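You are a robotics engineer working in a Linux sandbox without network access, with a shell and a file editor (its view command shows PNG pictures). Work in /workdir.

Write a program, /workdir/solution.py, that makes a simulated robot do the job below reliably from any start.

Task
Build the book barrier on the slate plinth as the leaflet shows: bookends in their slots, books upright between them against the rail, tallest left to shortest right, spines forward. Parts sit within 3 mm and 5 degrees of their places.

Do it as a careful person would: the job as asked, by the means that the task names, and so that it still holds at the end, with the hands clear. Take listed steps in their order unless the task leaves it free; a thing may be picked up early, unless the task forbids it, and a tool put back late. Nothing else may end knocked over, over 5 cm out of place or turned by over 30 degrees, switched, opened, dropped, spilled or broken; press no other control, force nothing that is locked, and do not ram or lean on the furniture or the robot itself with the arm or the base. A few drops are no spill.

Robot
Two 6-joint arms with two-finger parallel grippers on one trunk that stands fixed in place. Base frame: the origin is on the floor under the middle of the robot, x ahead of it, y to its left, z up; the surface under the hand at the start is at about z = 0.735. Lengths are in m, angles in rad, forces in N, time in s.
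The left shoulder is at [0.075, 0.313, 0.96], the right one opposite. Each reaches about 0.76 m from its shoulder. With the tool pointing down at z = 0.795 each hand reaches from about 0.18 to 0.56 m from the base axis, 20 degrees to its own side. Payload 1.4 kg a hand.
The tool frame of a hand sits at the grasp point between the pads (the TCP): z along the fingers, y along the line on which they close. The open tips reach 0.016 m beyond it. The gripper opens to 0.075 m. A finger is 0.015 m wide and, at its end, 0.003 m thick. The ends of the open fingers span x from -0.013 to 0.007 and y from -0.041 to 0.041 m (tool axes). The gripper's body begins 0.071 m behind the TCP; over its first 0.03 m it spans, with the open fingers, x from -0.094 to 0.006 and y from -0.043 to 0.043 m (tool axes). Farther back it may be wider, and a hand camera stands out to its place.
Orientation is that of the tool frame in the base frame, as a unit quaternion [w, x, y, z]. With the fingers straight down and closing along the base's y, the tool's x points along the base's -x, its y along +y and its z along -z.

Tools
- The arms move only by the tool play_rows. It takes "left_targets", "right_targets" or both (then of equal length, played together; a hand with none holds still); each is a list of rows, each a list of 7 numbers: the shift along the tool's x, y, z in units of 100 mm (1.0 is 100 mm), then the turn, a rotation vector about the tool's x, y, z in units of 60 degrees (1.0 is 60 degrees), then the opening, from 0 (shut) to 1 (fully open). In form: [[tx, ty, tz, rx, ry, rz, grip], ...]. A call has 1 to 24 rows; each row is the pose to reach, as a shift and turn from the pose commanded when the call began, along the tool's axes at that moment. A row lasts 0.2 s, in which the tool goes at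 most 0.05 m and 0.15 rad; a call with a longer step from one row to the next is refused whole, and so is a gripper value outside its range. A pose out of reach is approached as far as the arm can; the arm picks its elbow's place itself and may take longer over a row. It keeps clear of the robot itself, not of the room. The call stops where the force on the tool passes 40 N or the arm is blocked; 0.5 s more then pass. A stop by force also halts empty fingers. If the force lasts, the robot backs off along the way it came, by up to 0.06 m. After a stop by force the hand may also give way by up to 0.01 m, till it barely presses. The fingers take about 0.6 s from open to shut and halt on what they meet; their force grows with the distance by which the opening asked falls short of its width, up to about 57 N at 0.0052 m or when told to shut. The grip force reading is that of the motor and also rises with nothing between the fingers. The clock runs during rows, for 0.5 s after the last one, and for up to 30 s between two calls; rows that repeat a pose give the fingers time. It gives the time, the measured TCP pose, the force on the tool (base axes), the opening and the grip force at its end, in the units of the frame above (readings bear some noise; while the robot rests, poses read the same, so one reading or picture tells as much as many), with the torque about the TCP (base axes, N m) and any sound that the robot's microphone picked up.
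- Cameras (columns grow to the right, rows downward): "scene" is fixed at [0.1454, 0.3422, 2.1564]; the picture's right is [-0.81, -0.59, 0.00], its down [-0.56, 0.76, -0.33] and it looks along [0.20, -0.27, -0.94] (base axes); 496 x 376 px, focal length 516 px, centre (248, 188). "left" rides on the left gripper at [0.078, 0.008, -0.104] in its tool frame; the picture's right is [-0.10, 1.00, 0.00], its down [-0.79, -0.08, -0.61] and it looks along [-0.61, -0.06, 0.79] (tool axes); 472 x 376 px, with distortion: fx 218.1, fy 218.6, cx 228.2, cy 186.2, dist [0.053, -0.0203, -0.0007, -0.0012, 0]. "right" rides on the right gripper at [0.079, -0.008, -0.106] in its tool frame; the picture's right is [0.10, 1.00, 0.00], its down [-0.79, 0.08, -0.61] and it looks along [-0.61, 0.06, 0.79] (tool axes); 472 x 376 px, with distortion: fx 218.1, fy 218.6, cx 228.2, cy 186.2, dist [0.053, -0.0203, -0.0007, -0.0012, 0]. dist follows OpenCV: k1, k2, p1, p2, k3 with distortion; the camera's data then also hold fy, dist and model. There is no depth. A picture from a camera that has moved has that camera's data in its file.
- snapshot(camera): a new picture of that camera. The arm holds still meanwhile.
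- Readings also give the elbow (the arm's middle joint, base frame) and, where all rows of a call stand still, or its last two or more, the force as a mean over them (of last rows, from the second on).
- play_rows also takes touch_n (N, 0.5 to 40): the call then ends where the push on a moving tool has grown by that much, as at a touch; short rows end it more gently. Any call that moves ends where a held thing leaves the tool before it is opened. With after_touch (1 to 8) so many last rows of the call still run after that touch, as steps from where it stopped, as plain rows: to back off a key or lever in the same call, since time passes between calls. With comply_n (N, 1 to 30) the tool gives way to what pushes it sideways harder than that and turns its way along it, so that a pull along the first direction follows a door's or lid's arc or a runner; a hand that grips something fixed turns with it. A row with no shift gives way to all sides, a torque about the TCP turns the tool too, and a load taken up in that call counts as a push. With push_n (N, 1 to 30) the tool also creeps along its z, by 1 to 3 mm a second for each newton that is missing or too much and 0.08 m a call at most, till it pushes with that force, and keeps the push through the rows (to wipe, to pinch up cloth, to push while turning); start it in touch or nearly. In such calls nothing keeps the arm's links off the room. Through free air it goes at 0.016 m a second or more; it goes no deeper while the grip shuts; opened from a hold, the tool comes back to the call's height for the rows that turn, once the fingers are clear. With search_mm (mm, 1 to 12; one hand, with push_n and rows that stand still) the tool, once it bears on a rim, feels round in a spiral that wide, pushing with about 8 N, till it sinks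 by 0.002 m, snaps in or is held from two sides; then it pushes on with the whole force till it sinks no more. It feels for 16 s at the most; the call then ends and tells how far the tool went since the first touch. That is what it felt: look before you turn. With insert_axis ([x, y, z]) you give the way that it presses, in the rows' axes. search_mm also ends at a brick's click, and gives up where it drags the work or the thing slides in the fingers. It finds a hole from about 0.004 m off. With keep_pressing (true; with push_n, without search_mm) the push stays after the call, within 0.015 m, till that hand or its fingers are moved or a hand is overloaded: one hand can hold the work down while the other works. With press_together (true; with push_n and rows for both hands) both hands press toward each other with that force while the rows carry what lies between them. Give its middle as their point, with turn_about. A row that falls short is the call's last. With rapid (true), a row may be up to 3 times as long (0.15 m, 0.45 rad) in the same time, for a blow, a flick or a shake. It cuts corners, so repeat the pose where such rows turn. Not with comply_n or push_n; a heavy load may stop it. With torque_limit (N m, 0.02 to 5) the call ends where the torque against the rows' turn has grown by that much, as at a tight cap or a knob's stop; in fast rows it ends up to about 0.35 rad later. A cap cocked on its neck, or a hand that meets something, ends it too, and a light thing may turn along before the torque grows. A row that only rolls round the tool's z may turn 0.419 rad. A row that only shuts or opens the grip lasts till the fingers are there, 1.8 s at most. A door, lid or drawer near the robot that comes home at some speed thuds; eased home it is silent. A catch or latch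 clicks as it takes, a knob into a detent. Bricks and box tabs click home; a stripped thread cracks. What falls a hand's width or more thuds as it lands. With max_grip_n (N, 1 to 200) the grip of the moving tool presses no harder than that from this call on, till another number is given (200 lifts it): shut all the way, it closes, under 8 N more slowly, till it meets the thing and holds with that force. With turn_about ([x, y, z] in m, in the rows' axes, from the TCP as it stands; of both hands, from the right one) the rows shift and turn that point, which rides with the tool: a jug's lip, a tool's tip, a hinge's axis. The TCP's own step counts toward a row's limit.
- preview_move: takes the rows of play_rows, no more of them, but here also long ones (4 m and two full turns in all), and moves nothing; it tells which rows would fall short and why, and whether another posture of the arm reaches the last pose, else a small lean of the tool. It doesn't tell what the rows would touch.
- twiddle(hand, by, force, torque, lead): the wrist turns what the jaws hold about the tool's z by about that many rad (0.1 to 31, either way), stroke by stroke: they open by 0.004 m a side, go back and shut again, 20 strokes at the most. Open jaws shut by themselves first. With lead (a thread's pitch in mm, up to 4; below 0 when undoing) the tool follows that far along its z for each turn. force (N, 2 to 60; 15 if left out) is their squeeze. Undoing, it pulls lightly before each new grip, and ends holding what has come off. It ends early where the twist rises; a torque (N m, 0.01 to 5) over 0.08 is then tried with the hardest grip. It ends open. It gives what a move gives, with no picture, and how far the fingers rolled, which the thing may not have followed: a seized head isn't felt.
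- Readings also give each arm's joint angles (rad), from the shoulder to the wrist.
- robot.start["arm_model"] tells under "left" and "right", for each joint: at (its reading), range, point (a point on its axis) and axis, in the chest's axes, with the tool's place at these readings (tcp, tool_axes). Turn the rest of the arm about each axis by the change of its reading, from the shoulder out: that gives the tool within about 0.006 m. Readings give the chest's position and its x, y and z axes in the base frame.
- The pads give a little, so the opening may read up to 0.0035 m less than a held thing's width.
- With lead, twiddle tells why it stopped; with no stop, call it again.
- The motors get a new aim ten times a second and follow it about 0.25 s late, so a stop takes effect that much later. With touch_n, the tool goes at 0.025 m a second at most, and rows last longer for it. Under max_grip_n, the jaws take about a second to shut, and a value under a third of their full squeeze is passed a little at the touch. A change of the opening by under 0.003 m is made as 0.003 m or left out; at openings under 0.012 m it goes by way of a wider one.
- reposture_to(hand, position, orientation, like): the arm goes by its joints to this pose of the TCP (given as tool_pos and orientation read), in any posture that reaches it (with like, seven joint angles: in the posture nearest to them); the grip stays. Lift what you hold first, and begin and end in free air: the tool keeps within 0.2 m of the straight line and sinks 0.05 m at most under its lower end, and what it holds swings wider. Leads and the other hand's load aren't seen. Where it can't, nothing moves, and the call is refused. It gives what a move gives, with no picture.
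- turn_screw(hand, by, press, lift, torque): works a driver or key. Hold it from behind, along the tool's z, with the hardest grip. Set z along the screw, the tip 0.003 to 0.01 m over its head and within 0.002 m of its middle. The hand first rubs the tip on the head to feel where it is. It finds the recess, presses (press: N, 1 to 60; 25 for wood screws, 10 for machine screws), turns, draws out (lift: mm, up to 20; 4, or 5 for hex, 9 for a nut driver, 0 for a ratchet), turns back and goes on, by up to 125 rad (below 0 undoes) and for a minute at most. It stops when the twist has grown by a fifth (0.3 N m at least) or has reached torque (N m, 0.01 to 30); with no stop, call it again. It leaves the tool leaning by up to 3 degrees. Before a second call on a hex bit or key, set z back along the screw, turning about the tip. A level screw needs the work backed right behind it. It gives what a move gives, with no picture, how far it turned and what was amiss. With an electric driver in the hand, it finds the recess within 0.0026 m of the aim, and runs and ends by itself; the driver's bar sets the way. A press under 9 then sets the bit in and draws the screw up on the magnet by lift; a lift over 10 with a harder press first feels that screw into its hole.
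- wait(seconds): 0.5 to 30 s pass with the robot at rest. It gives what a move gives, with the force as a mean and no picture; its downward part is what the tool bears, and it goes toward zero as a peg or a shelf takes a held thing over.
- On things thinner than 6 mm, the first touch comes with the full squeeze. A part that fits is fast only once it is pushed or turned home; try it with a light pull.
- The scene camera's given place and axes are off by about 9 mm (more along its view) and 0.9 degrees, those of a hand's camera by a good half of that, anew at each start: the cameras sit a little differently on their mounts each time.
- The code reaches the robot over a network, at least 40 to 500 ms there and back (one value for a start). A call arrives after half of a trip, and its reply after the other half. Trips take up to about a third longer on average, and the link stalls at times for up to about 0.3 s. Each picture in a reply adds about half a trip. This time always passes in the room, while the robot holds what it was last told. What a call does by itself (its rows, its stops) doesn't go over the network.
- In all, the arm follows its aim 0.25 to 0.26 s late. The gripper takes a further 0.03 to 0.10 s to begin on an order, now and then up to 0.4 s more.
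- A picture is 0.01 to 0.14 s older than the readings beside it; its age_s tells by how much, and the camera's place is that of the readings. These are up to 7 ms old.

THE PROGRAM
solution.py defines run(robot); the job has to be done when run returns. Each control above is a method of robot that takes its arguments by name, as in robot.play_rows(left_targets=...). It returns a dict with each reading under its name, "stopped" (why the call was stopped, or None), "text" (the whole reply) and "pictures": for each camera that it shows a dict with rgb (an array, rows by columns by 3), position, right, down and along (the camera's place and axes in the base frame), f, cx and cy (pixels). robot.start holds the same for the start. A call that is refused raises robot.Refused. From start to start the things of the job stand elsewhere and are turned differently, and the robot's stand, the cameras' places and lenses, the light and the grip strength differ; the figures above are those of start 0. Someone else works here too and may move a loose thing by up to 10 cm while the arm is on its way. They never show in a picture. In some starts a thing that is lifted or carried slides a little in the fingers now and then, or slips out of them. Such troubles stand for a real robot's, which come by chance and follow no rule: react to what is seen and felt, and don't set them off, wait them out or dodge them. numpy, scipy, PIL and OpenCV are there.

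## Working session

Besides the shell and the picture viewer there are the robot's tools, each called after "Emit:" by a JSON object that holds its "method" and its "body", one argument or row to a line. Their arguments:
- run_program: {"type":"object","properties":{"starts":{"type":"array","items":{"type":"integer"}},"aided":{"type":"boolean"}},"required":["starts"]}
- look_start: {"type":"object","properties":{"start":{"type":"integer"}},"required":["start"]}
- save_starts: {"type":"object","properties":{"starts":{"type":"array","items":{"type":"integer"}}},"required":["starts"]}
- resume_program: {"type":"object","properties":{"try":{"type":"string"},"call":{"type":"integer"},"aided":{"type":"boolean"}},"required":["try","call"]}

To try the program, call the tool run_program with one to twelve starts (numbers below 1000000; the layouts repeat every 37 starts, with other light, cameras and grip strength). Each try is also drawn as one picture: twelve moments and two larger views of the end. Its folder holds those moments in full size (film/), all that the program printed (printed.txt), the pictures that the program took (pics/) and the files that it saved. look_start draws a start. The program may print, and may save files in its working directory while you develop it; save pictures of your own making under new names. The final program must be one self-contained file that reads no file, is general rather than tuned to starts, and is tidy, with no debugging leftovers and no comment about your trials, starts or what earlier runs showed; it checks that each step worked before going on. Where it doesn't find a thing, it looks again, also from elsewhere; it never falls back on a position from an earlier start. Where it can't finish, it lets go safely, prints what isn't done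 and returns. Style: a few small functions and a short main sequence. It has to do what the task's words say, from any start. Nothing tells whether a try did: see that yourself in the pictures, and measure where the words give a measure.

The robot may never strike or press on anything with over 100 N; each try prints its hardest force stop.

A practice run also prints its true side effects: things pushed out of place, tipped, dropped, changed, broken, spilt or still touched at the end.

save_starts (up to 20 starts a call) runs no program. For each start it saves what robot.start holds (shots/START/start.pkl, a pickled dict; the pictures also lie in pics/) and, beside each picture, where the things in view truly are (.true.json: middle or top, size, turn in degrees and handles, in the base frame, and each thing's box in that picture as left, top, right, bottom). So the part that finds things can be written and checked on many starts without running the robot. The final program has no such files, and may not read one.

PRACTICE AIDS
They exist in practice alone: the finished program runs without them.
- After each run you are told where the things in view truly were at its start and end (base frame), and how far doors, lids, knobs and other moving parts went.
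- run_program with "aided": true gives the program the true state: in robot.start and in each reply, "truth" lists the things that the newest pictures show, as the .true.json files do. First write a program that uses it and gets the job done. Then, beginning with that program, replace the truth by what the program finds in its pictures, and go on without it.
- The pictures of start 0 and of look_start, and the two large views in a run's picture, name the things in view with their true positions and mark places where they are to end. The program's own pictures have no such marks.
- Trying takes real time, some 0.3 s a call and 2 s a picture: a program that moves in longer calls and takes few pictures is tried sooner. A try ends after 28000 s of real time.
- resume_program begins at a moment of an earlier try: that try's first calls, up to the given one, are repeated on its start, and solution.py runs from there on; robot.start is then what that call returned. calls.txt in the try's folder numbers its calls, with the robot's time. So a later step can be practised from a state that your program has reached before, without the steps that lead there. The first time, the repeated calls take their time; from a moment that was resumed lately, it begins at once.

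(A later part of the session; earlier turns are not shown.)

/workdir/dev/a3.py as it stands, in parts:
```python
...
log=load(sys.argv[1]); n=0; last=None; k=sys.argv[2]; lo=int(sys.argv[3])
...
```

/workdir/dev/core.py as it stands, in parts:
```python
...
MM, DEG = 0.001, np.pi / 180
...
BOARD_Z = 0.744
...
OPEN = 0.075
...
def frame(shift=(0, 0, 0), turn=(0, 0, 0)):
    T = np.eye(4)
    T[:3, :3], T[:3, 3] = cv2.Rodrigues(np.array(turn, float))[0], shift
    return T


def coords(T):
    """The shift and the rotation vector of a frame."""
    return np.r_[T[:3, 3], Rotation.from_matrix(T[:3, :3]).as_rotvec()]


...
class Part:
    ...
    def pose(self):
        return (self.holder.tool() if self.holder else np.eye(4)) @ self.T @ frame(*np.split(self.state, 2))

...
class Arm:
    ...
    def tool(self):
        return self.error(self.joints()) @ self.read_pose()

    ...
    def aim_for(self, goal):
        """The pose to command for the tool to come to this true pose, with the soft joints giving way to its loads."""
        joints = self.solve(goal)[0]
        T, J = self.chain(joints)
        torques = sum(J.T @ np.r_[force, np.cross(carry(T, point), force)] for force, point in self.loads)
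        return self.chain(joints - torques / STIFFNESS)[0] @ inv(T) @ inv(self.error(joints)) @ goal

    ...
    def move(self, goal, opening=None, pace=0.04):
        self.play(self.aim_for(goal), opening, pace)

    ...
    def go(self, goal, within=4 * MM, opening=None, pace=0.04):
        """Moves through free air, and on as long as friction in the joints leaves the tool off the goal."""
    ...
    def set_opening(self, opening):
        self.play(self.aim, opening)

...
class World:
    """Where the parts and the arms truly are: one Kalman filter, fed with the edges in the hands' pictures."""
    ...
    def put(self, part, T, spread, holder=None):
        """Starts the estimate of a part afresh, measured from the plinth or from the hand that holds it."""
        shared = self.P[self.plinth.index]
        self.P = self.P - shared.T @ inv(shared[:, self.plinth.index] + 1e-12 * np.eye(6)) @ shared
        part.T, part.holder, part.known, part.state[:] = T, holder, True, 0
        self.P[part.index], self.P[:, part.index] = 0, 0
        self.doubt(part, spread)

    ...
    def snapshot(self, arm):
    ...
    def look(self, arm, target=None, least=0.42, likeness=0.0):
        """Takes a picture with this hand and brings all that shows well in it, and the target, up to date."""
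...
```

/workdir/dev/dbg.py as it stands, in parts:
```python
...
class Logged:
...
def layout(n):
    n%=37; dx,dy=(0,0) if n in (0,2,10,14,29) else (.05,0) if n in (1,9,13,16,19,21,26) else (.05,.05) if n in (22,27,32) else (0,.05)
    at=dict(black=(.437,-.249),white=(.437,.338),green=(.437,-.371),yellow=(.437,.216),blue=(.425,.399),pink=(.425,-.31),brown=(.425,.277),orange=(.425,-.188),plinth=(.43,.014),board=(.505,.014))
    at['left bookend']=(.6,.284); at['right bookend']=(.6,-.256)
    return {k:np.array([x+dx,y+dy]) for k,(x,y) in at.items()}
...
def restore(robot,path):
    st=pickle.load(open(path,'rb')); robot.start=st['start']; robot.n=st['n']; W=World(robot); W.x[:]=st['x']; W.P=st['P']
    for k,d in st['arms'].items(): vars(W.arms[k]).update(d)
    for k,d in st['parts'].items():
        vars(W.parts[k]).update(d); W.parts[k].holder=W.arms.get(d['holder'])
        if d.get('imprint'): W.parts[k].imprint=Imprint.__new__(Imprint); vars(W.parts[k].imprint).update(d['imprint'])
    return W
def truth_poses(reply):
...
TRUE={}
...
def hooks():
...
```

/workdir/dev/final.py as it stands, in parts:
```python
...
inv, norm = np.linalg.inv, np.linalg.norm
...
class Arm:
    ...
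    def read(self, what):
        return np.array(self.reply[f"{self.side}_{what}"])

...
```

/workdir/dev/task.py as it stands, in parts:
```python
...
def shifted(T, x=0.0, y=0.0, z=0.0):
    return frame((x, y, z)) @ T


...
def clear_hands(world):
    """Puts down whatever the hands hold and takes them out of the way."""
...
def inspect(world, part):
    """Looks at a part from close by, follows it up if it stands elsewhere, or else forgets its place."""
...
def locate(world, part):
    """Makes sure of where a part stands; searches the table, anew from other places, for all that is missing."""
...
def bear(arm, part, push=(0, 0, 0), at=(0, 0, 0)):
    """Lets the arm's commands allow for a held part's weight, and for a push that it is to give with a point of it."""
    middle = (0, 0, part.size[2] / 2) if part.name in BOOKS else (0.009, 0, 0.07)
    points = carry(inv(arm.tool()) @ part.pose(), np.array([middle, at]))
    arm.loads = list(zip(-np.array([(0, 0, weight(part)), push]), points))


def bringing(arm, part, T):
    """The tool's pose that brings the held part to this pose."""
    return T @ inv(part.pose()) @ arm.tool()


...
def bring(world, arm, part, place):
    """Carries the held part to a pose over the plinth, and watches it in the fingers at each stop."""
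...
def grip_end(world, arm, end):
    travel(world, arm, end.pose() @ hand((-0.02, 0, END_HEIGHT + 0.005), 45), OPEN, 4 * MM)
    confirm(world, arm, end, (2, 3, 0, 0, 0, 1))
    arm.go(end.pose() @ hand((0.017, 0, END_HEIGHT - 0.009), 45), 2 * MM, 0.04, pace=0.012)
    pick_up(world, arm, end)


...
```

View /tmp/a.png

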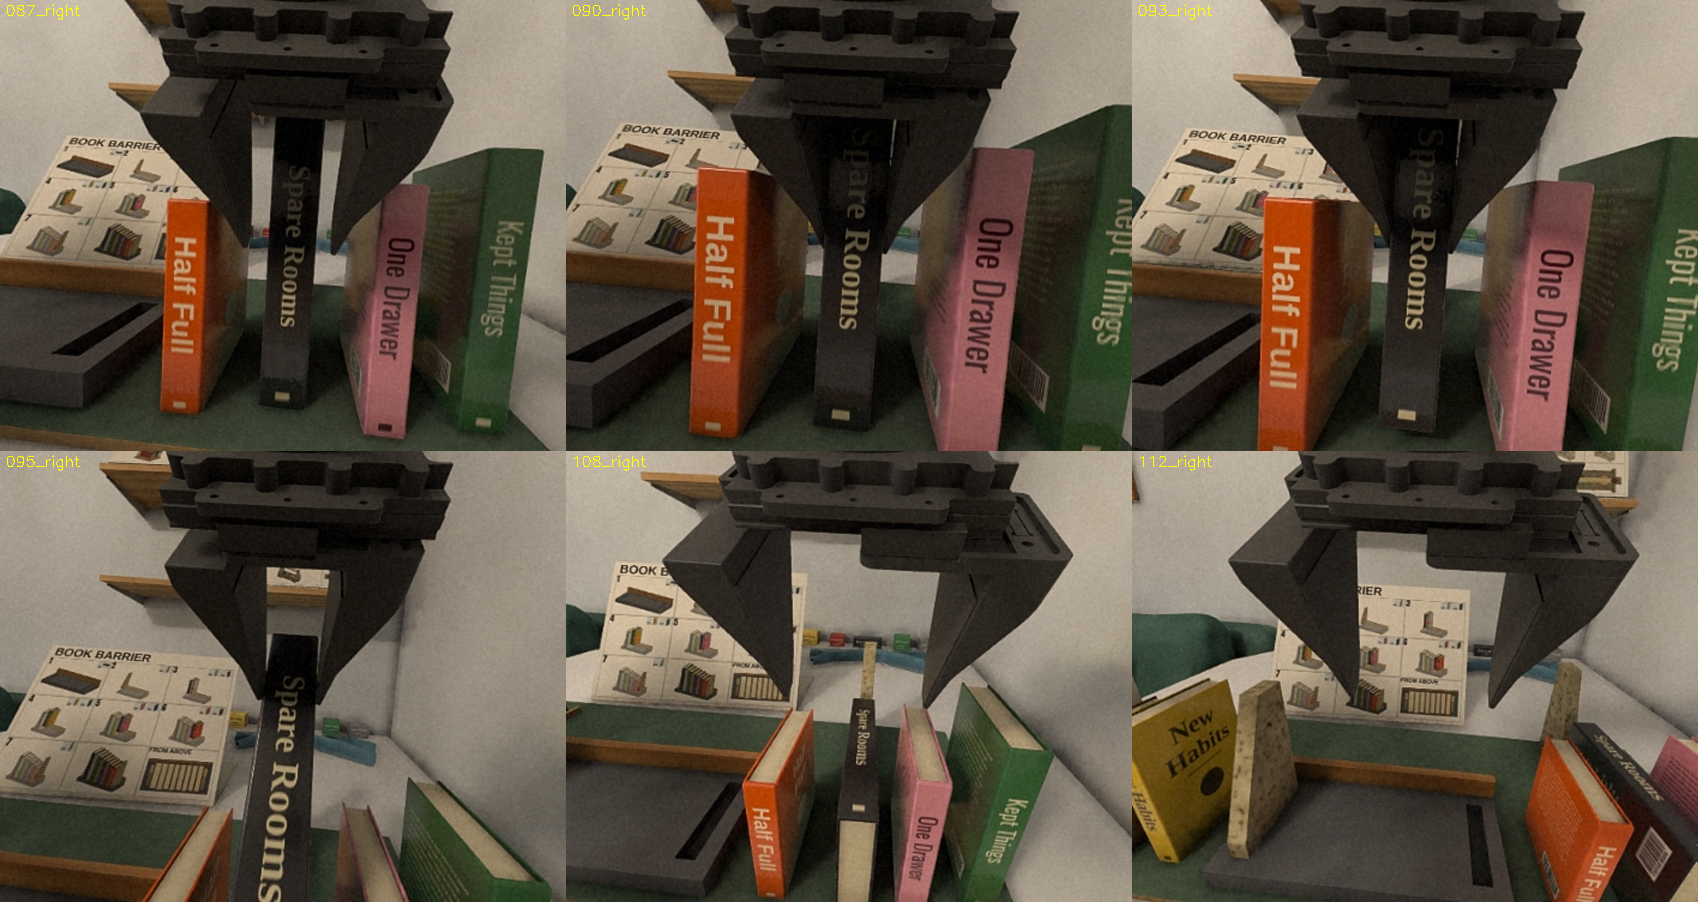

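View /tmp/b.png

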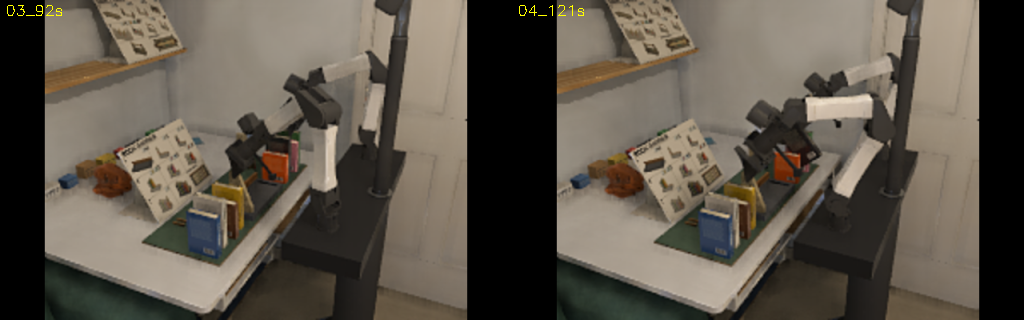

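```bash
cd /workdir; cat dev/a3.py; ls runs | sed 's/_start.*//' | sort | uniq -c | tr '\n' ' '; python - <<'E'
import pickle
def load(path):
    out=[]
    with open(path+'/log.pkl','rb') as f:
        while True:
            try: out.append(pickle.load(f))
            except Exception: return out
L=load('runs/029_start44')
for n,kw,r in L[100:103]:
    if r: print(n,[ (k,str(v)[:600]) for k,v in r.items() if k in('truth','time_s','stopped','text')])
E
```

```text
import sys
exec(open('/workdir/dev/final.py').read()); exec(open('/workdir/dev/dbg.py').read())
log=load(sys.argv[1]); n=0; last=None; k=sys.argv[2]; lo=int(sys.argv[3])
for name,kw,r in log:
    if name=='note': continue
    if name!='start': n+=1
    T=truth_poses(r)
    if k in T and n>lo:
        s=(tuple(T[k]['centre']),T[k]['yaw'],T[k]['tilt'])
        if s!=last: print(n,s,end='; ')
        last=s
      1 002       1 004       1 005       1 006       1 007      12 008       1 009       1 010       1 011       1 012       1 013       1 014       1 015       1 016       1 017       1 018       1 019       1 020       1 021       2 022       2 023       6 024      12 025      12 026      12 027      12 028      12 029 play_rows [('stopped', 'None'), ('text', 'time_s: 113.4\nleft_tool_pos: [0.316, 0.3805, 1.0286]\nleft_orientation: [0.341, 0.001, 0.94, 0.001]\nleft_contact_force: [0.0, -0.1, 0.6]\nleft_ft_torque: [0.0, -0.04, 0.0]\nleft_grip_width: 0.075\nleft_gripper_force: 0.0\nleft_joint angles: [-0.414, -0.443, 0.0, 2.077, 0.853, 1.311, -0.326]\nleft_elbow: [-0.0248, 0.263, 1.1979]\nright_tool_pos: [0.3874, -0.1971, 0.8704]\nright_orientation: [0.416, -0.029, 0.909, -0.015]\nright_contact_force: [0.0, -0.5, -3.9]\nright_ft_torque: [0.06, 0.17, -0.02]\nright_grip_width: 0.0298\nright_gripper_force: 56.2\nright_joint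 angles: [0.431, -0.056, 0.0, 2.555, -0.166, 1'), ('time_s', '113.4'), ('truth', "[{'name': 'granite bookend', 'centre': [0.424, 0.183, 0.837], 'size': [0.018, 0.09, 0.165], 'yaw': -90.0, 'tilt': 0, 'foot_top_z': [0.755, 0.92]}, {'name': 'granite bookend', 'centre': [0.6, -0.206, 0.826], 'size': [0.018, 0.09, 0.165], 'yaw': -90.0, 'tilt': 0, 'foot_top_z': [0.744, 0.909]}, {'name': 'black pocket book', 'centre': [0.436, -0.199, 0.85], 'size': [0.03, 0.112, 0.186], 'yaw': -90.0, 'tilt': 0, 'foot_top_z': [0.757, 0.944]}, {'name': 'white pocket book', 'centre': [0.437, 0.388, 0.833], 'size': [0.026, 0.112, 0.178], 'yaw': -90.0, 'tilt': 0, 'foot_top_z': [0.744, 0.922]}, {'name':")]
snapshot [('stopped', 'None'), ('text', 'taken'), ('truth', "[{'name': 'granite bookend', 'centre': [0.424, 0.183, 0.837], 'size': [0.018, 0.09, 0.165], 'yaw': -90.0, 'tilt': 0, 'foot_top_z': [0.755, 0.92]}, {'name': 'granite bookend', 'centre': [0.6, -0.206, 0.826], 'size': [0.018, 0.09, 0.165], 'yaw': -90.0, 'tilt': 0, 'foot_top_z': [0.744, 0.909]}, {'name': 'black pocket book', 'centre': [0.436, -0.199, 0.85], 'size': [0.03, 0.112, 0.186], 'yaw': -90.0, 'tilt': 0, 'foot_top_z': [0.757, 0.944]}, {'name': 'white pocket book', 'centre': [0.437, 0.388, 0.833], 'size': [0.026, 0.112, 0.178], 'yaw': -90.0, 'tilt': 0, 'foot_top_z': [0.744, 0.922]}, {'name':")]
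```

```bash
cd /workdir; cat > dev/a13.py <<'E'
import sys
exec(open('/workdir/dev/final.py').read()); exec(open('/workdir/dev/dbg.py').read())
tot=0;nc=0
for path in sorted(sum([glob.glob(f'runs/{b}_start*') for b in sys.argv[1:]],[])):
    try: log=load(path)
    except Exception: continue
    n=0; held={}; ev=[]; small=0; carries=0; T={}
    seq=[]
    for name,kw,r in log:
        if name=='note': continue
        if name!='start': n+=1
        if not r.get('truth'): continue
        T={**T,**truth_poses(r)}; seq.append((n,name,kw,r,T,truth_poses(r)))
    for i,(n,name,kw,r,T,now) in enumerate(seq):
        if 'left_tool_pos' not in r: continue
        for s in ('left','right'):
            if s+'_targets' not in kw: continue
            tp=np.array(r[s+'_tool_pos']); R=Rotation.from_quat(np.roll(r[s+'_orientation'],-1))
            if s in held:
                k,rel,z0,t0,tp0=held[s]
                if k not in now and not r['stopped']: continue
                c=np.array(T[k]['centre']); rel2=R.inv().apply(c-tp)
                if kw[s+'_targets'][-1][6]>0: del held[s]; continue
                if (r['stopped'] and 'left the tool' in r['stopped']) or norm(rel2-rel)>0.018:
                    # outcome: first state after release
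                    j=next((j for j in range(i+1,len(seq)) if s+'_targets' in seq[j][2] and seq[j][2][s+'_targets'][-1][6]>0),len(seq)-1)
                    o=seq[min(j+3,len(seq)-1)][4][k]
                    ev.append(f"   #{n} {k[:6]:6} {'OUT ' if r['stopped'] else 'held'} foot was {1000*(z0-0.744):4.0f} move {np.round((tp-tp0)*1000).astype(int)} since pick {r['time_s']-t0:4.1f}s slid {1000*norm(rel2-rel):3.0f} tilt {T[k]['tilt']} -> {o['centre']} yaw {o['yaw']} tilt {o['tilt']}")
                    if r['stopped']: del held[s]; continue
                elif norm(rel2-rel)>0.005: small+=1
                held[s]=(k,rel2,T[k].get('foot_top_z',[0])[0],t0,tp)
            elif kw[s+'_targets'][-1][6]==0 and r[s+'_grip_width']>0.012:
                k=min((k for k in T if k!='plinth'),key=lambda k:norm(np.array(T[k]['centre'])-tp-R.apply([0,0,0.04])))
                held[s]=(k,R.inv().apply(np.array(T[k]['centre'])-tp),T[k].get('foot_top_z',[0])[0],r['time_s'],tp); carries+=1
    if carries: tot+=1; nc+=carries
    if ev: print(path[5:],'carries',carries,'small',small); print('\n'.join(ev))
print(tot,nc)
E
python dev/a13.py 024 025 026 027 028 029 | cut -c1-170
```

```text
024_start64 carries 10 small 15
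   #34 left b held foot was   12 move [-4 -1 47] since pick  5.1s slid  28 tilt 1 -> [0.474, 0.183, 0.837] yaw -90.0 tilt 0
   #35 left b held foot was   84 move [ 6  0 20] since pick  6.2s slid  30 tilt 1 -> [0.474, 0.183, 0.837] yaw -90.0 tilt 0
   #38 left b held foot was   73 move [ -37 -136   -3] since pick 10.0s slid  22 tilt 7 -> [0.474, 0.183, 0.837] yaw -90.0 tilt 0
025_start12 carries 10 small 3
   #431 right  OUT  foot was   20 move [-80  43 141] since pick  6.9s slid 248 tilt 90 -> [0.611, -0.141, 0.753] yaw 35.0 tilt 90
025_start18 carries 12 small 3
   #97 black  held foot was    0 move [ 8  3 25] since pick  3.0s slid  31 tilt 1 -> [0.44, -0.195, 0.837] yaw -90.0 tilt 0
   #290 blue   held foot was    0 move [ 6  1 21] since pick  2.7s slid  24 tilt 1 -> [0.39, 0.046, 0.845] yaw -91.0 tilt 0
025_start19 carries 14 small 10
   #605 right  held foot was   11 move [ 9  4 23] since pick  2.8s slid  27 tilt 10 -> [0.468, -0.119, 0.85] yaw -89.0 tilt 0
   #609 right  held foot was  161 move [  -4   -6 -149] since pick 13.0s slid  18 tilt 6 -> [0.468, -0.119, 0.85] yaw -89.0 tilt 0
026_start12 carries 11 small 4
   #426 right  OUT  foot was   45 move [-104   68   34] since pick  7.8s slid  84 tilt 0 -> [0.504, -0.159, 0.826] yaw -90.0 tilt 0
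026_start18 carries 11 small 7
   #288 pink   OUT  foot was   14 move [  5  -1 151] since pick  6.5s slid 170 tilt 0 -> [0.408, -0.256, 0.817] yaw -89.0 tilt 0
026_start19 carries 1 small 0
   #39 left b OUT  foot was   81 move [ -16 -109   29] since pick  7.4s slid 192 tilt 90 -> [0.62, 0.116, 0.753] yaw 6.0 tilt 90
026_start24 carries 10 small 11
   #239 blue   held foot was    0 move [ 6  3 23] since pick  2.7s slid  27 tilt 0 -> [0.393, 0.047, 0.845] yaw -91.0 tilt 0
026_start28 carries 10 small 8
   #247 blue   held foot was  236 move [ -11 -346    2] since pick 11.7s slid  26 tilt 0 -> [0.4, 0.047, 0.845] yaw -91.0 tilt 0
   #332 brown  held foot was  233 move [  -5 -279    7] since pick 11.4s slid  22 tilt 1 -> [0.399, -0.005, 0.837] yaw -90.0 tilt 0
026_start30 carries 10 small 3
   #149 white  held foot was  238 move [ -40 -300    1] since pick 12.7s slid  20 tilt 0 -> [0.399, 0.13, 0.857] yaw -91.0 tilt 0
   #273 blue   held foot was  237 move [ -12 -394    8] since pick 12.8s slid  29 tilt 1 -> [0.4, 0.046, 0.845] yaw -91.0 tilt 0
   #348 brown  held foot was  240 move [ -17 -314    1] since pick 12.5s slid  24 tilt 0 -> [0.399, -0.007, 0.837] yaw -90.0 tilt 0
027_start12 carries 13 small 5
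   #32 left b OUT  foot was    0 move [18  0 52] since pick  2.9s slid  62 tilt 0 -> [0.593, 0.334, 0.826] yaw -91.0 tilt 0
   #45 left b held foot was    0 move [11  1 29] since pick  2.9s slid  32 tilt 0 -> [0.594, 0.335, 0.826] yaw -91.0 tilt 0
027_start19 carries 18 small 1
   #507 orange held foot was   24 move [ 5  2 18] since pick  2.4s slid  21 tilt 1 -> [0.446, -0.085, 0.833] yaw -92.0 tilt 0
027_start31 carries 13 small 15
   #231 yellow held foot was    0 move [ 8 -1 25] since pick  2.8s slid  31 tilt 0 -> [0.44, 0.264, 0.825] yaw -90.0 tilt 0
027_start33 carries 19 small 6
   #168 black  held foot was   24 move [ 6  3 28] since pick  3.2s slid  33 tilt 0 -> [0.392, 0.159, 0.861] yaw -92.0 tilt 0
   #482 brown  OUT  foot was   48 move [  -3 -103   15] since pick  8.4s slid  79 tilt 0 -> [0.411, 0.265, 0.813] yaw -91.0 tilt 0
027_start34 carries 16 small 0
   #73 black  held foot was    0 move [11  3 27] since pick  2.9s slid  33 tilt 0 -> [0.439, -0.195, 0.837] yaw -91.0 tilt 0
   #506 right  OUT  foot was   18 move [-172   69   34] since pick  9.1s slid  56 tilt 0 -> [0.424, -0.152, 0.826] yaw -90.0 tilt 0
027_start39 carries 14 small 1
   #146 white  held foot was   11 move [  2  -1 177] since pick  7.3s slid  65 tilt 8 -> [0.451, 0.34, 0.833] yaw -92.0 tilt 0
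028_start36 carries 14 small 6
   #364 brown  OUT  foot was   14 move [11  1 60] since pick  4.3s slid  82 tilt 0 -> [0.41, 0.327, 0.813] yaw -90.0 tilt 0
028_start37 carries 14 small 11
   #73 black  held foot was    0 move [ 6  1 20] since pick  3.4s slid  26 tilt 0 -> [0.385, 0.109, 0.861] yaw -90.0 tilt 0
   #192 yellow held foot was    0 move [ 7 -2 23] since pick  2.8s slid  28 tilt 0 -> [0.39, 0.024, 0.849] yaw -89.0 tilt 0
028_start44 carries 17 small 4
   #114 white  held foot was    0 move [ 8  2 25] since pick  2.8s slid  30 tilt 0 -> [0.44, 0.391, 0.833] yaw -91.0 tilt 0
   #133 white  OUT  foot was  187 move [  1 -62  19] since pick 10.3s slid 212 tilt 0 -> [0.431, 0.355, 0.833] yaw -90.0 tilt 0
   #299 blue   OUT  foot was  161 move [ -11 -214   15] since pick 10.8s slid 182 tilt 0 -> [0.391, 0.251, 0.821] yaw -86.0 tilt 0
   #344 blue   held foot was   24 move [ 5 -3 23] since pick  2.5s slid  27 tilt 0 -> [0.393, 0.047, 0.845] yaw -89.0 tilt 0
028_start45 carries 15 small 10
   #177 green  held foot was   12 move [  0   0 160] since pick  6.4s slid  69 tilt 3 -> [0.446, -0.323, 0.829] yaw -90.0 tilt 0
   #241 yellow held foot was   14 move [10 -1 47] since pick  4.3s slid  68 tilt 8 -> [0.451, 0.263, 0.825] yaw -89.0 tilt 0
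   #302 blue   held foot was    0 move [ 7  2 23] since pick  2.3s slid  26 tilt 1 -> [0.394, 0.046, 0.845] yaw -90.0 tilt 0
   #387 brown  OUT  foot was   49 move [ -3 -90  15] since pick  6.3s slid  81 tilt 0 -> [0.418, 0.279, 0.813] yaw -90.0 tilt 0
   #503 right  OUT  foot was   16 move [-61  29  37] since pick  6.0s slid  99 tilt 41 -> [0.545, -0.287, 0.756] yaw 23.0 tilt 93
028_start48 carries 14 small 1
   #182 white  held foot was    0 move [ 8  2 22] since pick  2.5s slid  26 tilt 0 -> [0.389, 0.128, 0.857] yaw -91.0 tilt 0
028_start49 carries 16 small 5
   #153 white  held foot was   12 move [  1  -1 176] since pick  7.3s slid  62 tilt 3 -> [0.444, 0.395, 0.833] yaw -91.0 tilt 0
029_start44 carries 2 small 1
   #77 black  held foot was   13 move [  1  -1 141] since pick  6.9s slid  73 tilt 35 -> [0.458, -0.207, 0.8] yaw -88.0 tilt 90
029_start45 carries 15 small 12
   #336 blue   held foot was    0 move [ 4  2 20] since pick  2.0s slid  25 tilt 0 -> [0.39, 0.046, 0.845] yaw -91.0 tilt 0
029_start51 carries 11 small 10
   #441 right  OUT  foot was   48 move [ 12 113  28] since pick 14.1s slid 162 tilt 90 -> [0.55, -0.171, 0.789] yaw -90.0 tilt 90
029_start55 carries 14 small 7
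   #37 left b OUT  foot was    6 move [18  1 82] since pick  5.1s slid  90 tilt 0 -> [0.599, 0.335, 0.826] yaw -90.0 tilt 0
   #51 left b held foot was    0 move [ 9  1 24] since pick  3.0s slid  26 tilt 1 -> [0.599, 0.334, 0.826] yaw -90.0 tilt 0
   #336 pink   OUT  foot was  155 move [ 2 41 15] since pick  8.9s slid 175 tilt 0 -> [0.422, -0.238, 0.817] yaw -90.0 tilt 0
029_start56 carries 8 small 1
   #195 green  OUT  foot was   13 move [ 13  -1 151] since pick  5.7s slid 170 tilt 0 -> [0.471, -0.373, 0.829] yaw -91.0 tilt 0
   #252 yellow held foot was   42 move [ -6 -27  18] since pick  6.8s slid  64 tilt 5 -> [0.563, 0.195, 0.837] yaw -90.0 tilt 16
029_start60 carries 12 small 27
   #239 yellow OUT  foot was   78 move [ 5 -1 98] since pick  9.6s slid 182 tilt 0 -> [0.39, 0.237, 0.825] yaw -90.0 tilt 0
   #298 blue   held foot was    0 move [ 6  1 22] since pick  2.2s slid  26 tilt 1 -> [0.396, 0.046, 0.845] yaw -90.0 tilt 0
   #472 right  held foot was    0 move [11  2 23] since pick  2.6s slid  26 tilt 0 -> [0.436, -0.061, 0.85] yaw -92.0 tilt 11
   #558 right  OUT  foot was   30 move [15 12 23] since pick 148.5s slid  36 tilt 11 -> [0.436, -0.061, 0.85] yaw -92.0 tilt 11
65 730
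```

```bash
cd /workdir; cat dev/build.sh; ls dev | tr '\n' ' '; grep -n checkpoint runs/029_start53/notes.txt | tail -3; head -5 runs/029_start53/calls.txt; wc -l runs/029_start53/calls.txt; grep -n "restore(" dev/*.py | head -5; tail -12 solution.py
```

```text
#!/bin/bash
# build.sh final | debug
cd /workdir
cat dev/core.py dev/task.py > dev/final.py
if [ "$1" = final ]; then cp dev/final.py solution.py; else
{ cat dev/final.py; echo; cat dev/dbg.py; cat <<'EOT'
_run=run
def run(robot):
    hooks(); _run(Logged(robot))
EOT
} > solution.py; fi
python -m py_compile solution.py && wc -l solution.py
a1.py a10.py a11.py a12.py a13.py a2.py a3.py a4.py a5.py a6.py a7.py a8.py a9.py ba.py base.py build.sh cols.pkl core.py core_025.py core_026.py core_027.py core_028.py core_old.py dbg.py e1.py final.py fing.pkl fing.py fing2.pkl fing2.py fing3.pkl fing3.py j1.py j2.py j3.py kin.py mm.py mont.py overview.py poses.pkl reach.py sum.py sum8.sh t1.py t10.py t11.py t12.py t13.py t2.py t3.py t4.py t5.py t6.py t7.py t8.py t9.py task.py task_025.py task_026.py task_027.py task_028.py task_old.py views.pkl vis0.py vis1.py x1.py 799:checkpoint brown at call 413
947:checkpoint orange at call 488
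1019:checkpoint right at call 526
1 2.2 s play_rows
2 4.9 s play_rows
3 5.2 s snapshot
4 7.8 s play_rows
5 8.0 s snapshot
533 runs/029_start53/calls.txt
dev/dbg.py:85:def restore(robot,path):
dev/t12.py:3:W=restore(Fake(None),'/workdir/runs/027_start59/ck_black.pkl'); arm=W.arms['right']
dev/t13.py:2:W=restore(Fake(None),'/workdir/runs/027_start59/ck_black.pkl')
    Imprint.find=find
    search0=search
    def srch(views,part,others):
        r=search0(views,part,others); say('      search',part.name,[(round(float(m),2),*np.round(T[:2,3],3).tolist()) for m,T in r]); return r
    g['search']=srch
    p0=print
    def pr(*a,**k): p0(*a,**k); say('PRINT',*a)
    g['print']=pr
T0=time.time()
_run=run
def run(robot):
    hooks(); _run(Logged(robot))
```

```bash
cd /workdir; cp dev/core.py dev/core_029.py; cp dev/task.py dev/task_029.py; cat > dev/x2.py <<'E'
def run(robot):
    hooks(); robot=Logged(robot); W=restore(robot,'/workdir/runs/029_start53/ck_orange.pkl')
    for a in W.arms.values(): a.reply=robot.robot.start
    robot.last=robot.robot.start
    arm,end=W.arms['right'],W.parts['right bookend']
    clear_hands(W); locate(W,end)
    P=W.plinth.pose()
    for h,pace in CONDS:
        try:
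            grip_end(W,arm,end)
            bring(W,arm,end,frame((0,-0.33,0.03)))
            bear(arm,end); arm.go(bringing(arm,end,P@frame((0,-0.33,h))),0.003); W.look(arm)
            z0=truth_poses(robot.last)['right bookend']['foot_top_z'][0]
            aim=arm.aim_for(bringing(arm,end,P@frame((0,-0.33+min(0.11,pace*16),h))))
            way=coords(inv(arm.aim)@aim); count=int(round(norm(way[:3])/pace))
            rows=[[*(10*s[:3]).tolist(),*(s[3:]/(60*DEG)).tolist(),0.0 if i<count-6 else 0.0195/OPEN] for i,s in enumerate(np.linspace(0*way,way,count+1)[1:])]
            arm.reply=robot.play_rows(right_targets=rows); arm.aim=aim; arm.opening=0.0195
            arm.loads=[]; arm.set_opening(0.05); robot.wait(seconds=1); W.look(arm) if 0 else robot.snapshot(camera='right')
            t=truth_poses(robot.last).get('right bookend')
            print('DROP',h,pace,'foot',z0,t and (t['centre'],t['yaw'],t['tilt']))
            if not t or t['tilt']>20: return
            W.put(end,frame((*(np.array(t['centre'][:2])-layout(53)['plinth']+P[:2,3]),BOARD_Z)),(3,3,0,0,0,3))
            arm.move(shifted(arm.tool(),z=0.04)); locate(W,end)
        except Trouble as t:
            print('trouble',t); clear_hands(W); locate(W,end)
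E
mk(){ { cat dev/core.py dev/task.py; echo; cat dev/dbg.py; echo "CONDS=$1"; cat dev/x2.py; } > solution.py; }; mk "[(0.025,0.006),(0.05,0.006),(0.08,0.006),(0.012,0.006),(0.025,0.009),(0.05,0.009),(0.08,0.009),(0.025,0.014),(0.05,0.014),(0.08,0.014),(0.012,0.009),(0.012,0.014)]"
```

```text
(no output)
```

Emit:
{"method": "resume_program", "body": {
  "try": "029_start53",
  "call": 488,
  "aided": true
}}

```text
start 53: the program ran to its end; ended at 777 s after 25 calls; force stops 0; side effects: none; picture: runs/030_start53/film.png
truly, at the start (base frame, m): granite bookend middle [0.65, 0.284, 0.826], turned -90.0 degrees; granite bookend middle [0.65, -0.256, 0.826], turned -90.0 degrees; black pocket book middle [0.487, -0.249, 0.837], turned -90.0 degrees; white pocket book middle [0.487, 0.338, 0.833], turned -90.0 degrees; green pocket book middle [0.487, -0.371, 0.829], turned -90.0 degrees; yellow pocket book middle [0.487, 0.216, 0.825], turned -90.0 degrees; blue pocket book middle [0.475, 0.399, 0.821], turned -90.0 degrees; pink pocket book middle [0.475, -0.31, 0.817], turned -90.0 degrees; brown pocket book middle [0.475, 0.277, 0.813], turned -90.0 degrees; orange pocket book middle [0.475, -0.188, 0.809], turned -90.0 degrees; brown shipping box back bottom flap middle [0.411, -0.291, 0.612], turned to 0.0 degrees (shut 90.0, open 0.0)
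truly, at the end (base frame, m): granite bookend middle [0.475, 0.134, 0.837], turned -90.0 degrees; granite bookend middle [0.603, -0.215, 0.762], turned 176.0 degrees; black pocket book middle [0.478, 0.109, 0.861], turned -90.0 degrees; white pocket book middle [0.478, 0.079, 0.857], turned -90.0 degrees; green pocket book middle [0.478, 0.052, 0.853], turned -90.0 degrees; yellow pocket book middle [0.478, 0.025, 0.849], turned -90.0 degrees; blue pocket book middle [0.478, -0.003, 0.845], turned -90.0 degrees; pink pocket book middle [0.478, -0.028, 0.841], turned -90.0 degrees; brown pocket book middle [0.478, -0.056, 0.837], turned -90.0 degrees; orange pocket book middle [0.478, -0.083, 0.833], turned -90.0 degrees; slate plinth middle [0.48, 0.014, 0.77], turned -90.0 degrees; green project board middle [0.555, 0.014, 0.745], turned -90.0 degrees; brown shipping box front bottom flap middle [0.411, -0.121, 0.602], turned to 0.0 degrees (shut 90.0, open 0.0); brown shipping box left bottom flap middle [0.415, -0.086, 0.609], turned to 0.0 degrees (shut 90.0, open 0.0); book barrier leaflet middle [0.855, 0.024, 0.868], turned -97.0 degrees
truly, parts that move: brown shipping box back bottom flap turns from 90 (shut) to 0 (open) degrees: 0 at the start, 0 to 0 on the way, 0 at the end; brown shipping box left bottom flap turns from 90 (shut) to 0 (open) degrees: 0 at the start, 0 to 0 on the way, 0 at the end; brown shipping box front bottom flap turns from 90 (shut) to 0 (open) degrees: 0 at the start, 0 to 0 on the way, 0 at the end
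DROP 0.025 0.006 foot 0.769 ([0.603, -0.215, 0.762], 176.0, 83)
```

```bash
cd /workdir; tail -32 runs/030_start53/notes.txt | cut -c1-200; python dev/a3.py runs/030_start53 "right bookend" 0 | tr ';' '\n' | tail -8
```

```text
>> grip_end right bookend
#493 r at [ 609.6 -260.9  928. ] err [-2.8 -2.7  2.4] [ 0.1 -0.2  0.2] F [-1.1 -0.6 -0.7] g 0.0747
#494 r at [ 612.1 -261.   917.5] err [-0.3 -2.8  3.5] [ 0.2 -0.4  0.2] F [-0.1  0.7  0.4] g 0.0747
#495 r at [ 611.9 -258.9  912.6] err [-0.5 -0.7 -1.4] [ 0.1  0.1 -0.2] F [-0.1 -0.6 -0.4] g 0.0747
#496 look right placed=False rigd:85/0.95/0.80
      right bookend: est [ 169.1 -271.1   82.5] rot [ 0.   0.  -0.1]  true [ 170. -270.   82.] yaw 0.0 tilt 0  diff [-0.9 -1.1  0.5]
#497 r at [ 650.4 -256.8  902.1] err [-0.   0.4  2.1] [ 0.2 -0.4 -0.3] F [-0.8 -0.5 -0.2] g 0.0398
#498 r at [ 650.4 -257.6  900.9] err [-0.1 -0.4  0.9] [-0.1 -0.2  0. ] F [-2.4 -0.2 -0.4] g 0.0398
>> pick_up right bookend
#499 r at [ 650.5 -257.9  901.2]  F [-1.2  0.4 -1.1] g 0.0177
#500 look right placed=False rigd:65/0.95/0.81?
      right bookend: est [ 170.1 -271.4   83.8] rot [-0.1 -0.1  0.3]  true [ 170. -269.   83.] yaw 0.0 tilt 1  diff [ 0.1 -2.4  0.8]
#501 r at [ 651.9 -257.2  916.6] err [ 1.1 -0.1 -1.4] [-0.  -0.1  0.1] F [ 0.3  0.9 -6.2] g 0.0177
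      imprint 0.94 
#502 look right placed=False rigd:67/0.98/0.86?
      right bookend: est [ 171.7 -271.4   98.5] rot [-0.2 -0.2  0.5]  true [ 170. -269.   94.] yaw 0.0 tilt 1  diff [ 1.7 -2.4  4.5]
>> bring right bookend
#503 r at [ 654.  -257.5  925.7] err [ 2.  -0.4 -0.6] [ 0.1 -0.5  0.1] F [-1.   0.2 -5.6] g 0.0177
      imprint 0.93 
#504 look right placed=False rigd:67/0.98/0.86?
      right bookend: est [ 174.6 -271.6  107.4] rot [-0.1 -0.7  0.6]  true [ 173. -269.  103.] yaw 0.0 tilt 0  diff [ 1.6 -2.6  4.4]
#505 r at [ 481.8 -318.   929.8] err [ 1.3 -1.9 -0.9] [ 0.1 -0.2 -0.3] F [ 1.5 -0.9 -5.1] g 0.0177
      imprint 0.94 
#506 look right placed=True plih:45/0.65/0.37 rigd:67/0.95/0.85?
      right bookend: est [   0.4 -330.   110.1] rot [0.2 0.1 0. ]  true [   1. -329.  109.] yaw -1.0 tilt 0  diff [-0.6 -1.   1.1]
#507 r at [ 483.  -317.3  928.1] err [ 2.8 -1.1  2.4] [-0.  -0.7 -0.2] F [ 1.  -0.6 -4.1] g 0.0177
#508 r at [ 481.6 -317.1  926.6] err [ 1.4 -0.9  0.9] [-0.1 -0.4 -0. ] F [-0.1  0.2 -5.2] g 0.0177
      imprint 0.93 
#509 look right placed=True plih:40/0.66/0.37 rigd:66/0.94/0.82?
      right bookend: est [   2.5 -330.7  108.9] rot [-0.  -0.5 -0. ]  true [   3. -330.  108.] yaw -1.0 tilt 1  diff [-0.5 -0.7  0.9]
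#511 r at [ 500.2 -217.9  955.4]  F [ 0.8  0.1 -0.1] g 0.0498
PRINT DROP 0.025 0.006 foot 0.769 ([0.603, -0.215, 0.762], 176.0, 83)
 11 ((0.65, -0.255, 0.827), -90.0, 1)
 13 ((0.65, -0.255, 0.838), -90.0, 1)
 15 ((0.653, -0.255, 0.847), -90.0, 0)
 17 ((0.481, -0.315, 0.853), -91.0, 0)
 19 ((0.484, -0.316, 0.854), -91.0, 1)
 20 ((0.483, -0.316, 0.852), -91.0, 1)
 22 ((0.603, -0.215, 0.762), 176.0, 83)
 
```

```bash
cd /workdir; ls runs/030_start53/film runs/030_start53/pics | tr '\n' ' '; cat runs/030_start53/calls.txt | tail -8; python - <<'E'
import pickle
exec(open('/workdir/dev/final.py').read()); exec(open('/workdir/dev/dbg.py').read())
L=load('runs/030_start53')
for n,kw,r in L[-6:]:
    if r and 'right_tool_pos' in r: print(n,r['time_s'],r['right_tool_pos'],r['right_grip_width'],r['stopped'],truth_poses(r).get('right bookend'), [x[6] for x in kw.get('right_targets',[])])
E
```

```text
runs/030_start53/film: 00_0s.png 01_22s.png 02_73s.png 03_95s.png 04_140s.png 05_177s.png 06_252s.png 07_316s.png 08_437s.png 09_545s.png 10_709s.png 11_777s.png  runs/030_start53/pics: 538_right.json 538_right.png 542_right.json 542_right.png 547_right.json 547_right.png 551_right.json 551_right.png 553_right.json 553_right.png 555_right.json 555_right.png 557_right.json 557_right.png 560_right.json 560_right.png 564_right.json 564_right.png 506 764.8 s snapshot
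507 766.5 s play_rows
508 767.7 s play_rows
509 768.1 s snapshot
510 772.8 s play_rows
511 774.2 s play_rows
512 776.0 s wait
513 776.3 s snapshot
play_rows 772.8 [0.5143, -0.2158, 0.9667] 0.0198 None {'name': 'granite bookend', 'centre': [0.603, -0.215, 0.762], 'size': [0.018, 0.09, 0.165], 'yaw': 176.0, 'tilt': 83, 'foot_top_z': [0.744, 0.781]} [0.0, 0.0, 0.0, 0.0, 0.0, 0.0, 0.0, 0.0, 0.0, 0.0, 0.0, 0.26, 0.26, 0.26, 0.26, 0.26, 0.26]
play_rows 774.2 [0.5149, -0.215, 0.968] 0.0498 None {'name': 'granite bookend', 'centre': [0.603, -0.215, 0.762], 'size': [0.018, 0.09, 0.165], 'yaw': 176.0, 'tilt': 83, 'foot_top_z': [0.744, 0.781]} [0.6666666666666667, 0.6666666666666667]
wait 776.0 [0.5149, -0.215, 0.9681] 0.0498 None {'name': 'granite bookend', 'centre': [0.603, -0.215, 0.762], 'size': [0.018, 0.09, 0.165], 'yaw': 176.0, 'tilt': 83, 'foot_top_z': [0.744, 0.781]} []
```

View /workdir/runs/030_start53/film.png

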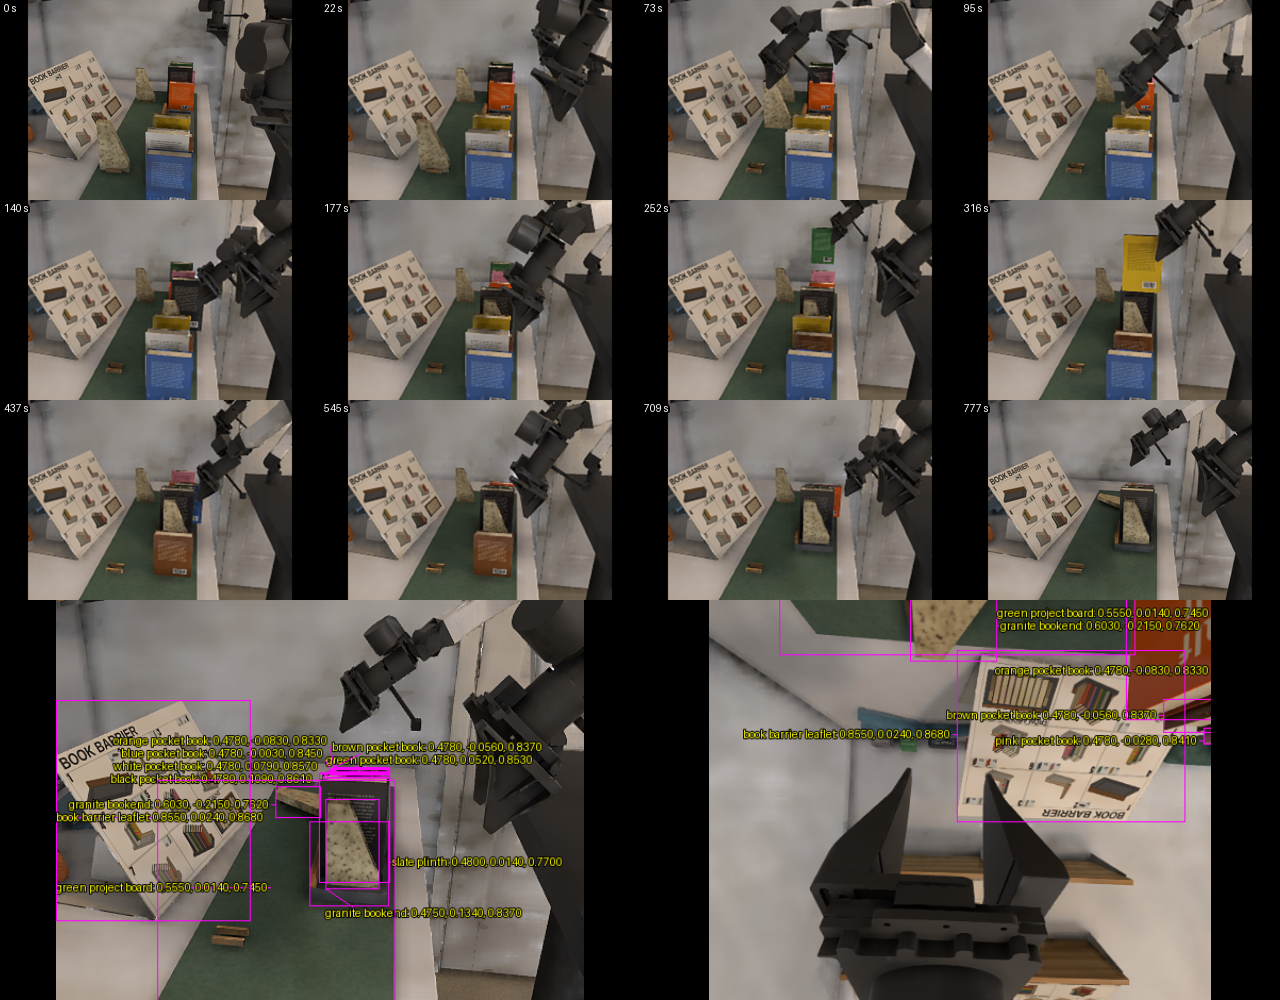

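```bash
cd /workdir; cat > dev/x3.py <<'E'
def run(robot):
    hooks(); robot=Logged(robot); W=World(robot); rng=np.random.default_rng()
    arm,end=W.arms['left'],W.parts['left bookend']
    clear_hands(W); locate(W,end)
    P=W.plinth.pose(); o=np.array(TRUE['plinth']['centre'][:2])
    X=0.60-P[0,3] if P[0,3]<0.46 else 0.15
    for k in range(9):
        h,pitch,pace,to=COND(rng)
        try:
            grip_end(W,arm,end)
            pose=lambda y,h:frame((X,y,h+0.045*abs(np.sin(pitch*DEG))),(0,pitch*DEG,0))
            bring(W,arm,end,pose(0.16,0.03))
            bear(arm,end); arm.go(bringing(arm,end,P@pose(0.16,h)),0.003); W.look(arm)
            t0=truth_poses(robot.last)['left bookend']
            count=10
            aim=arm.aim_for(bringing(arm,end,P@pose(0.16-pace*count,h)))
            way=coords(inv(arm.aim)@aim)
            rows=[[*(10*s[:3]).tolist(),*(s[3:]/(60*DEG)).tolist(),0.0 if i<count-6 else to/OPEN] for i,s in enumerate(np.linspace(0*way,way,count+1)[1:])]
            arm.reply=robot.play_rows(left_targets=rows); arm.aim=aim; arm.opening=to
            arm.loads=[]; arm.set_opening(0.05); robot.snapshot(camera='left')
            t=[t for t in robot.last['truth'] if 'bookend' in t['name'] and t['centre'][1]>-0.15]
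            t=t[0] if t else None
            print('DROP',h,pitch,pace,to,'foot',round(1000*(t0['foot_top_z'][0]-.744)),'->',t and (np.round(1000*(np.array(t['centre'])-t0['centre']))[:2].tolist(),t['yaw'],t['tilt']))
            if not t or t['tilt']>20: return
            W.put(end,frame((*(np.array(t['centre'][:2])-o+P[:2,3]),BOARD_Z),(0,0,((t['yaw']+180)%180-90)*DEG)),(3,3,0,0,0,3))
            arm.move(shifted(arm.tool(),z=0.02)); inspect(W,end)
        except Trouble as t:
            print('trouble',t); return
E
mk(){ { cat dev/core.py dev/task.py; echo; cat dev/dbg.py; echo "$1"; cat dev/x3.py; } > solution.py; }; mk "COND=lambda r:(r.choice([0.012,0.025,0.05]),r.choice([0,5]),r.choice([0,0.006]),r.choice([0.05,0.0195]))"
```

```text
(no output)
```

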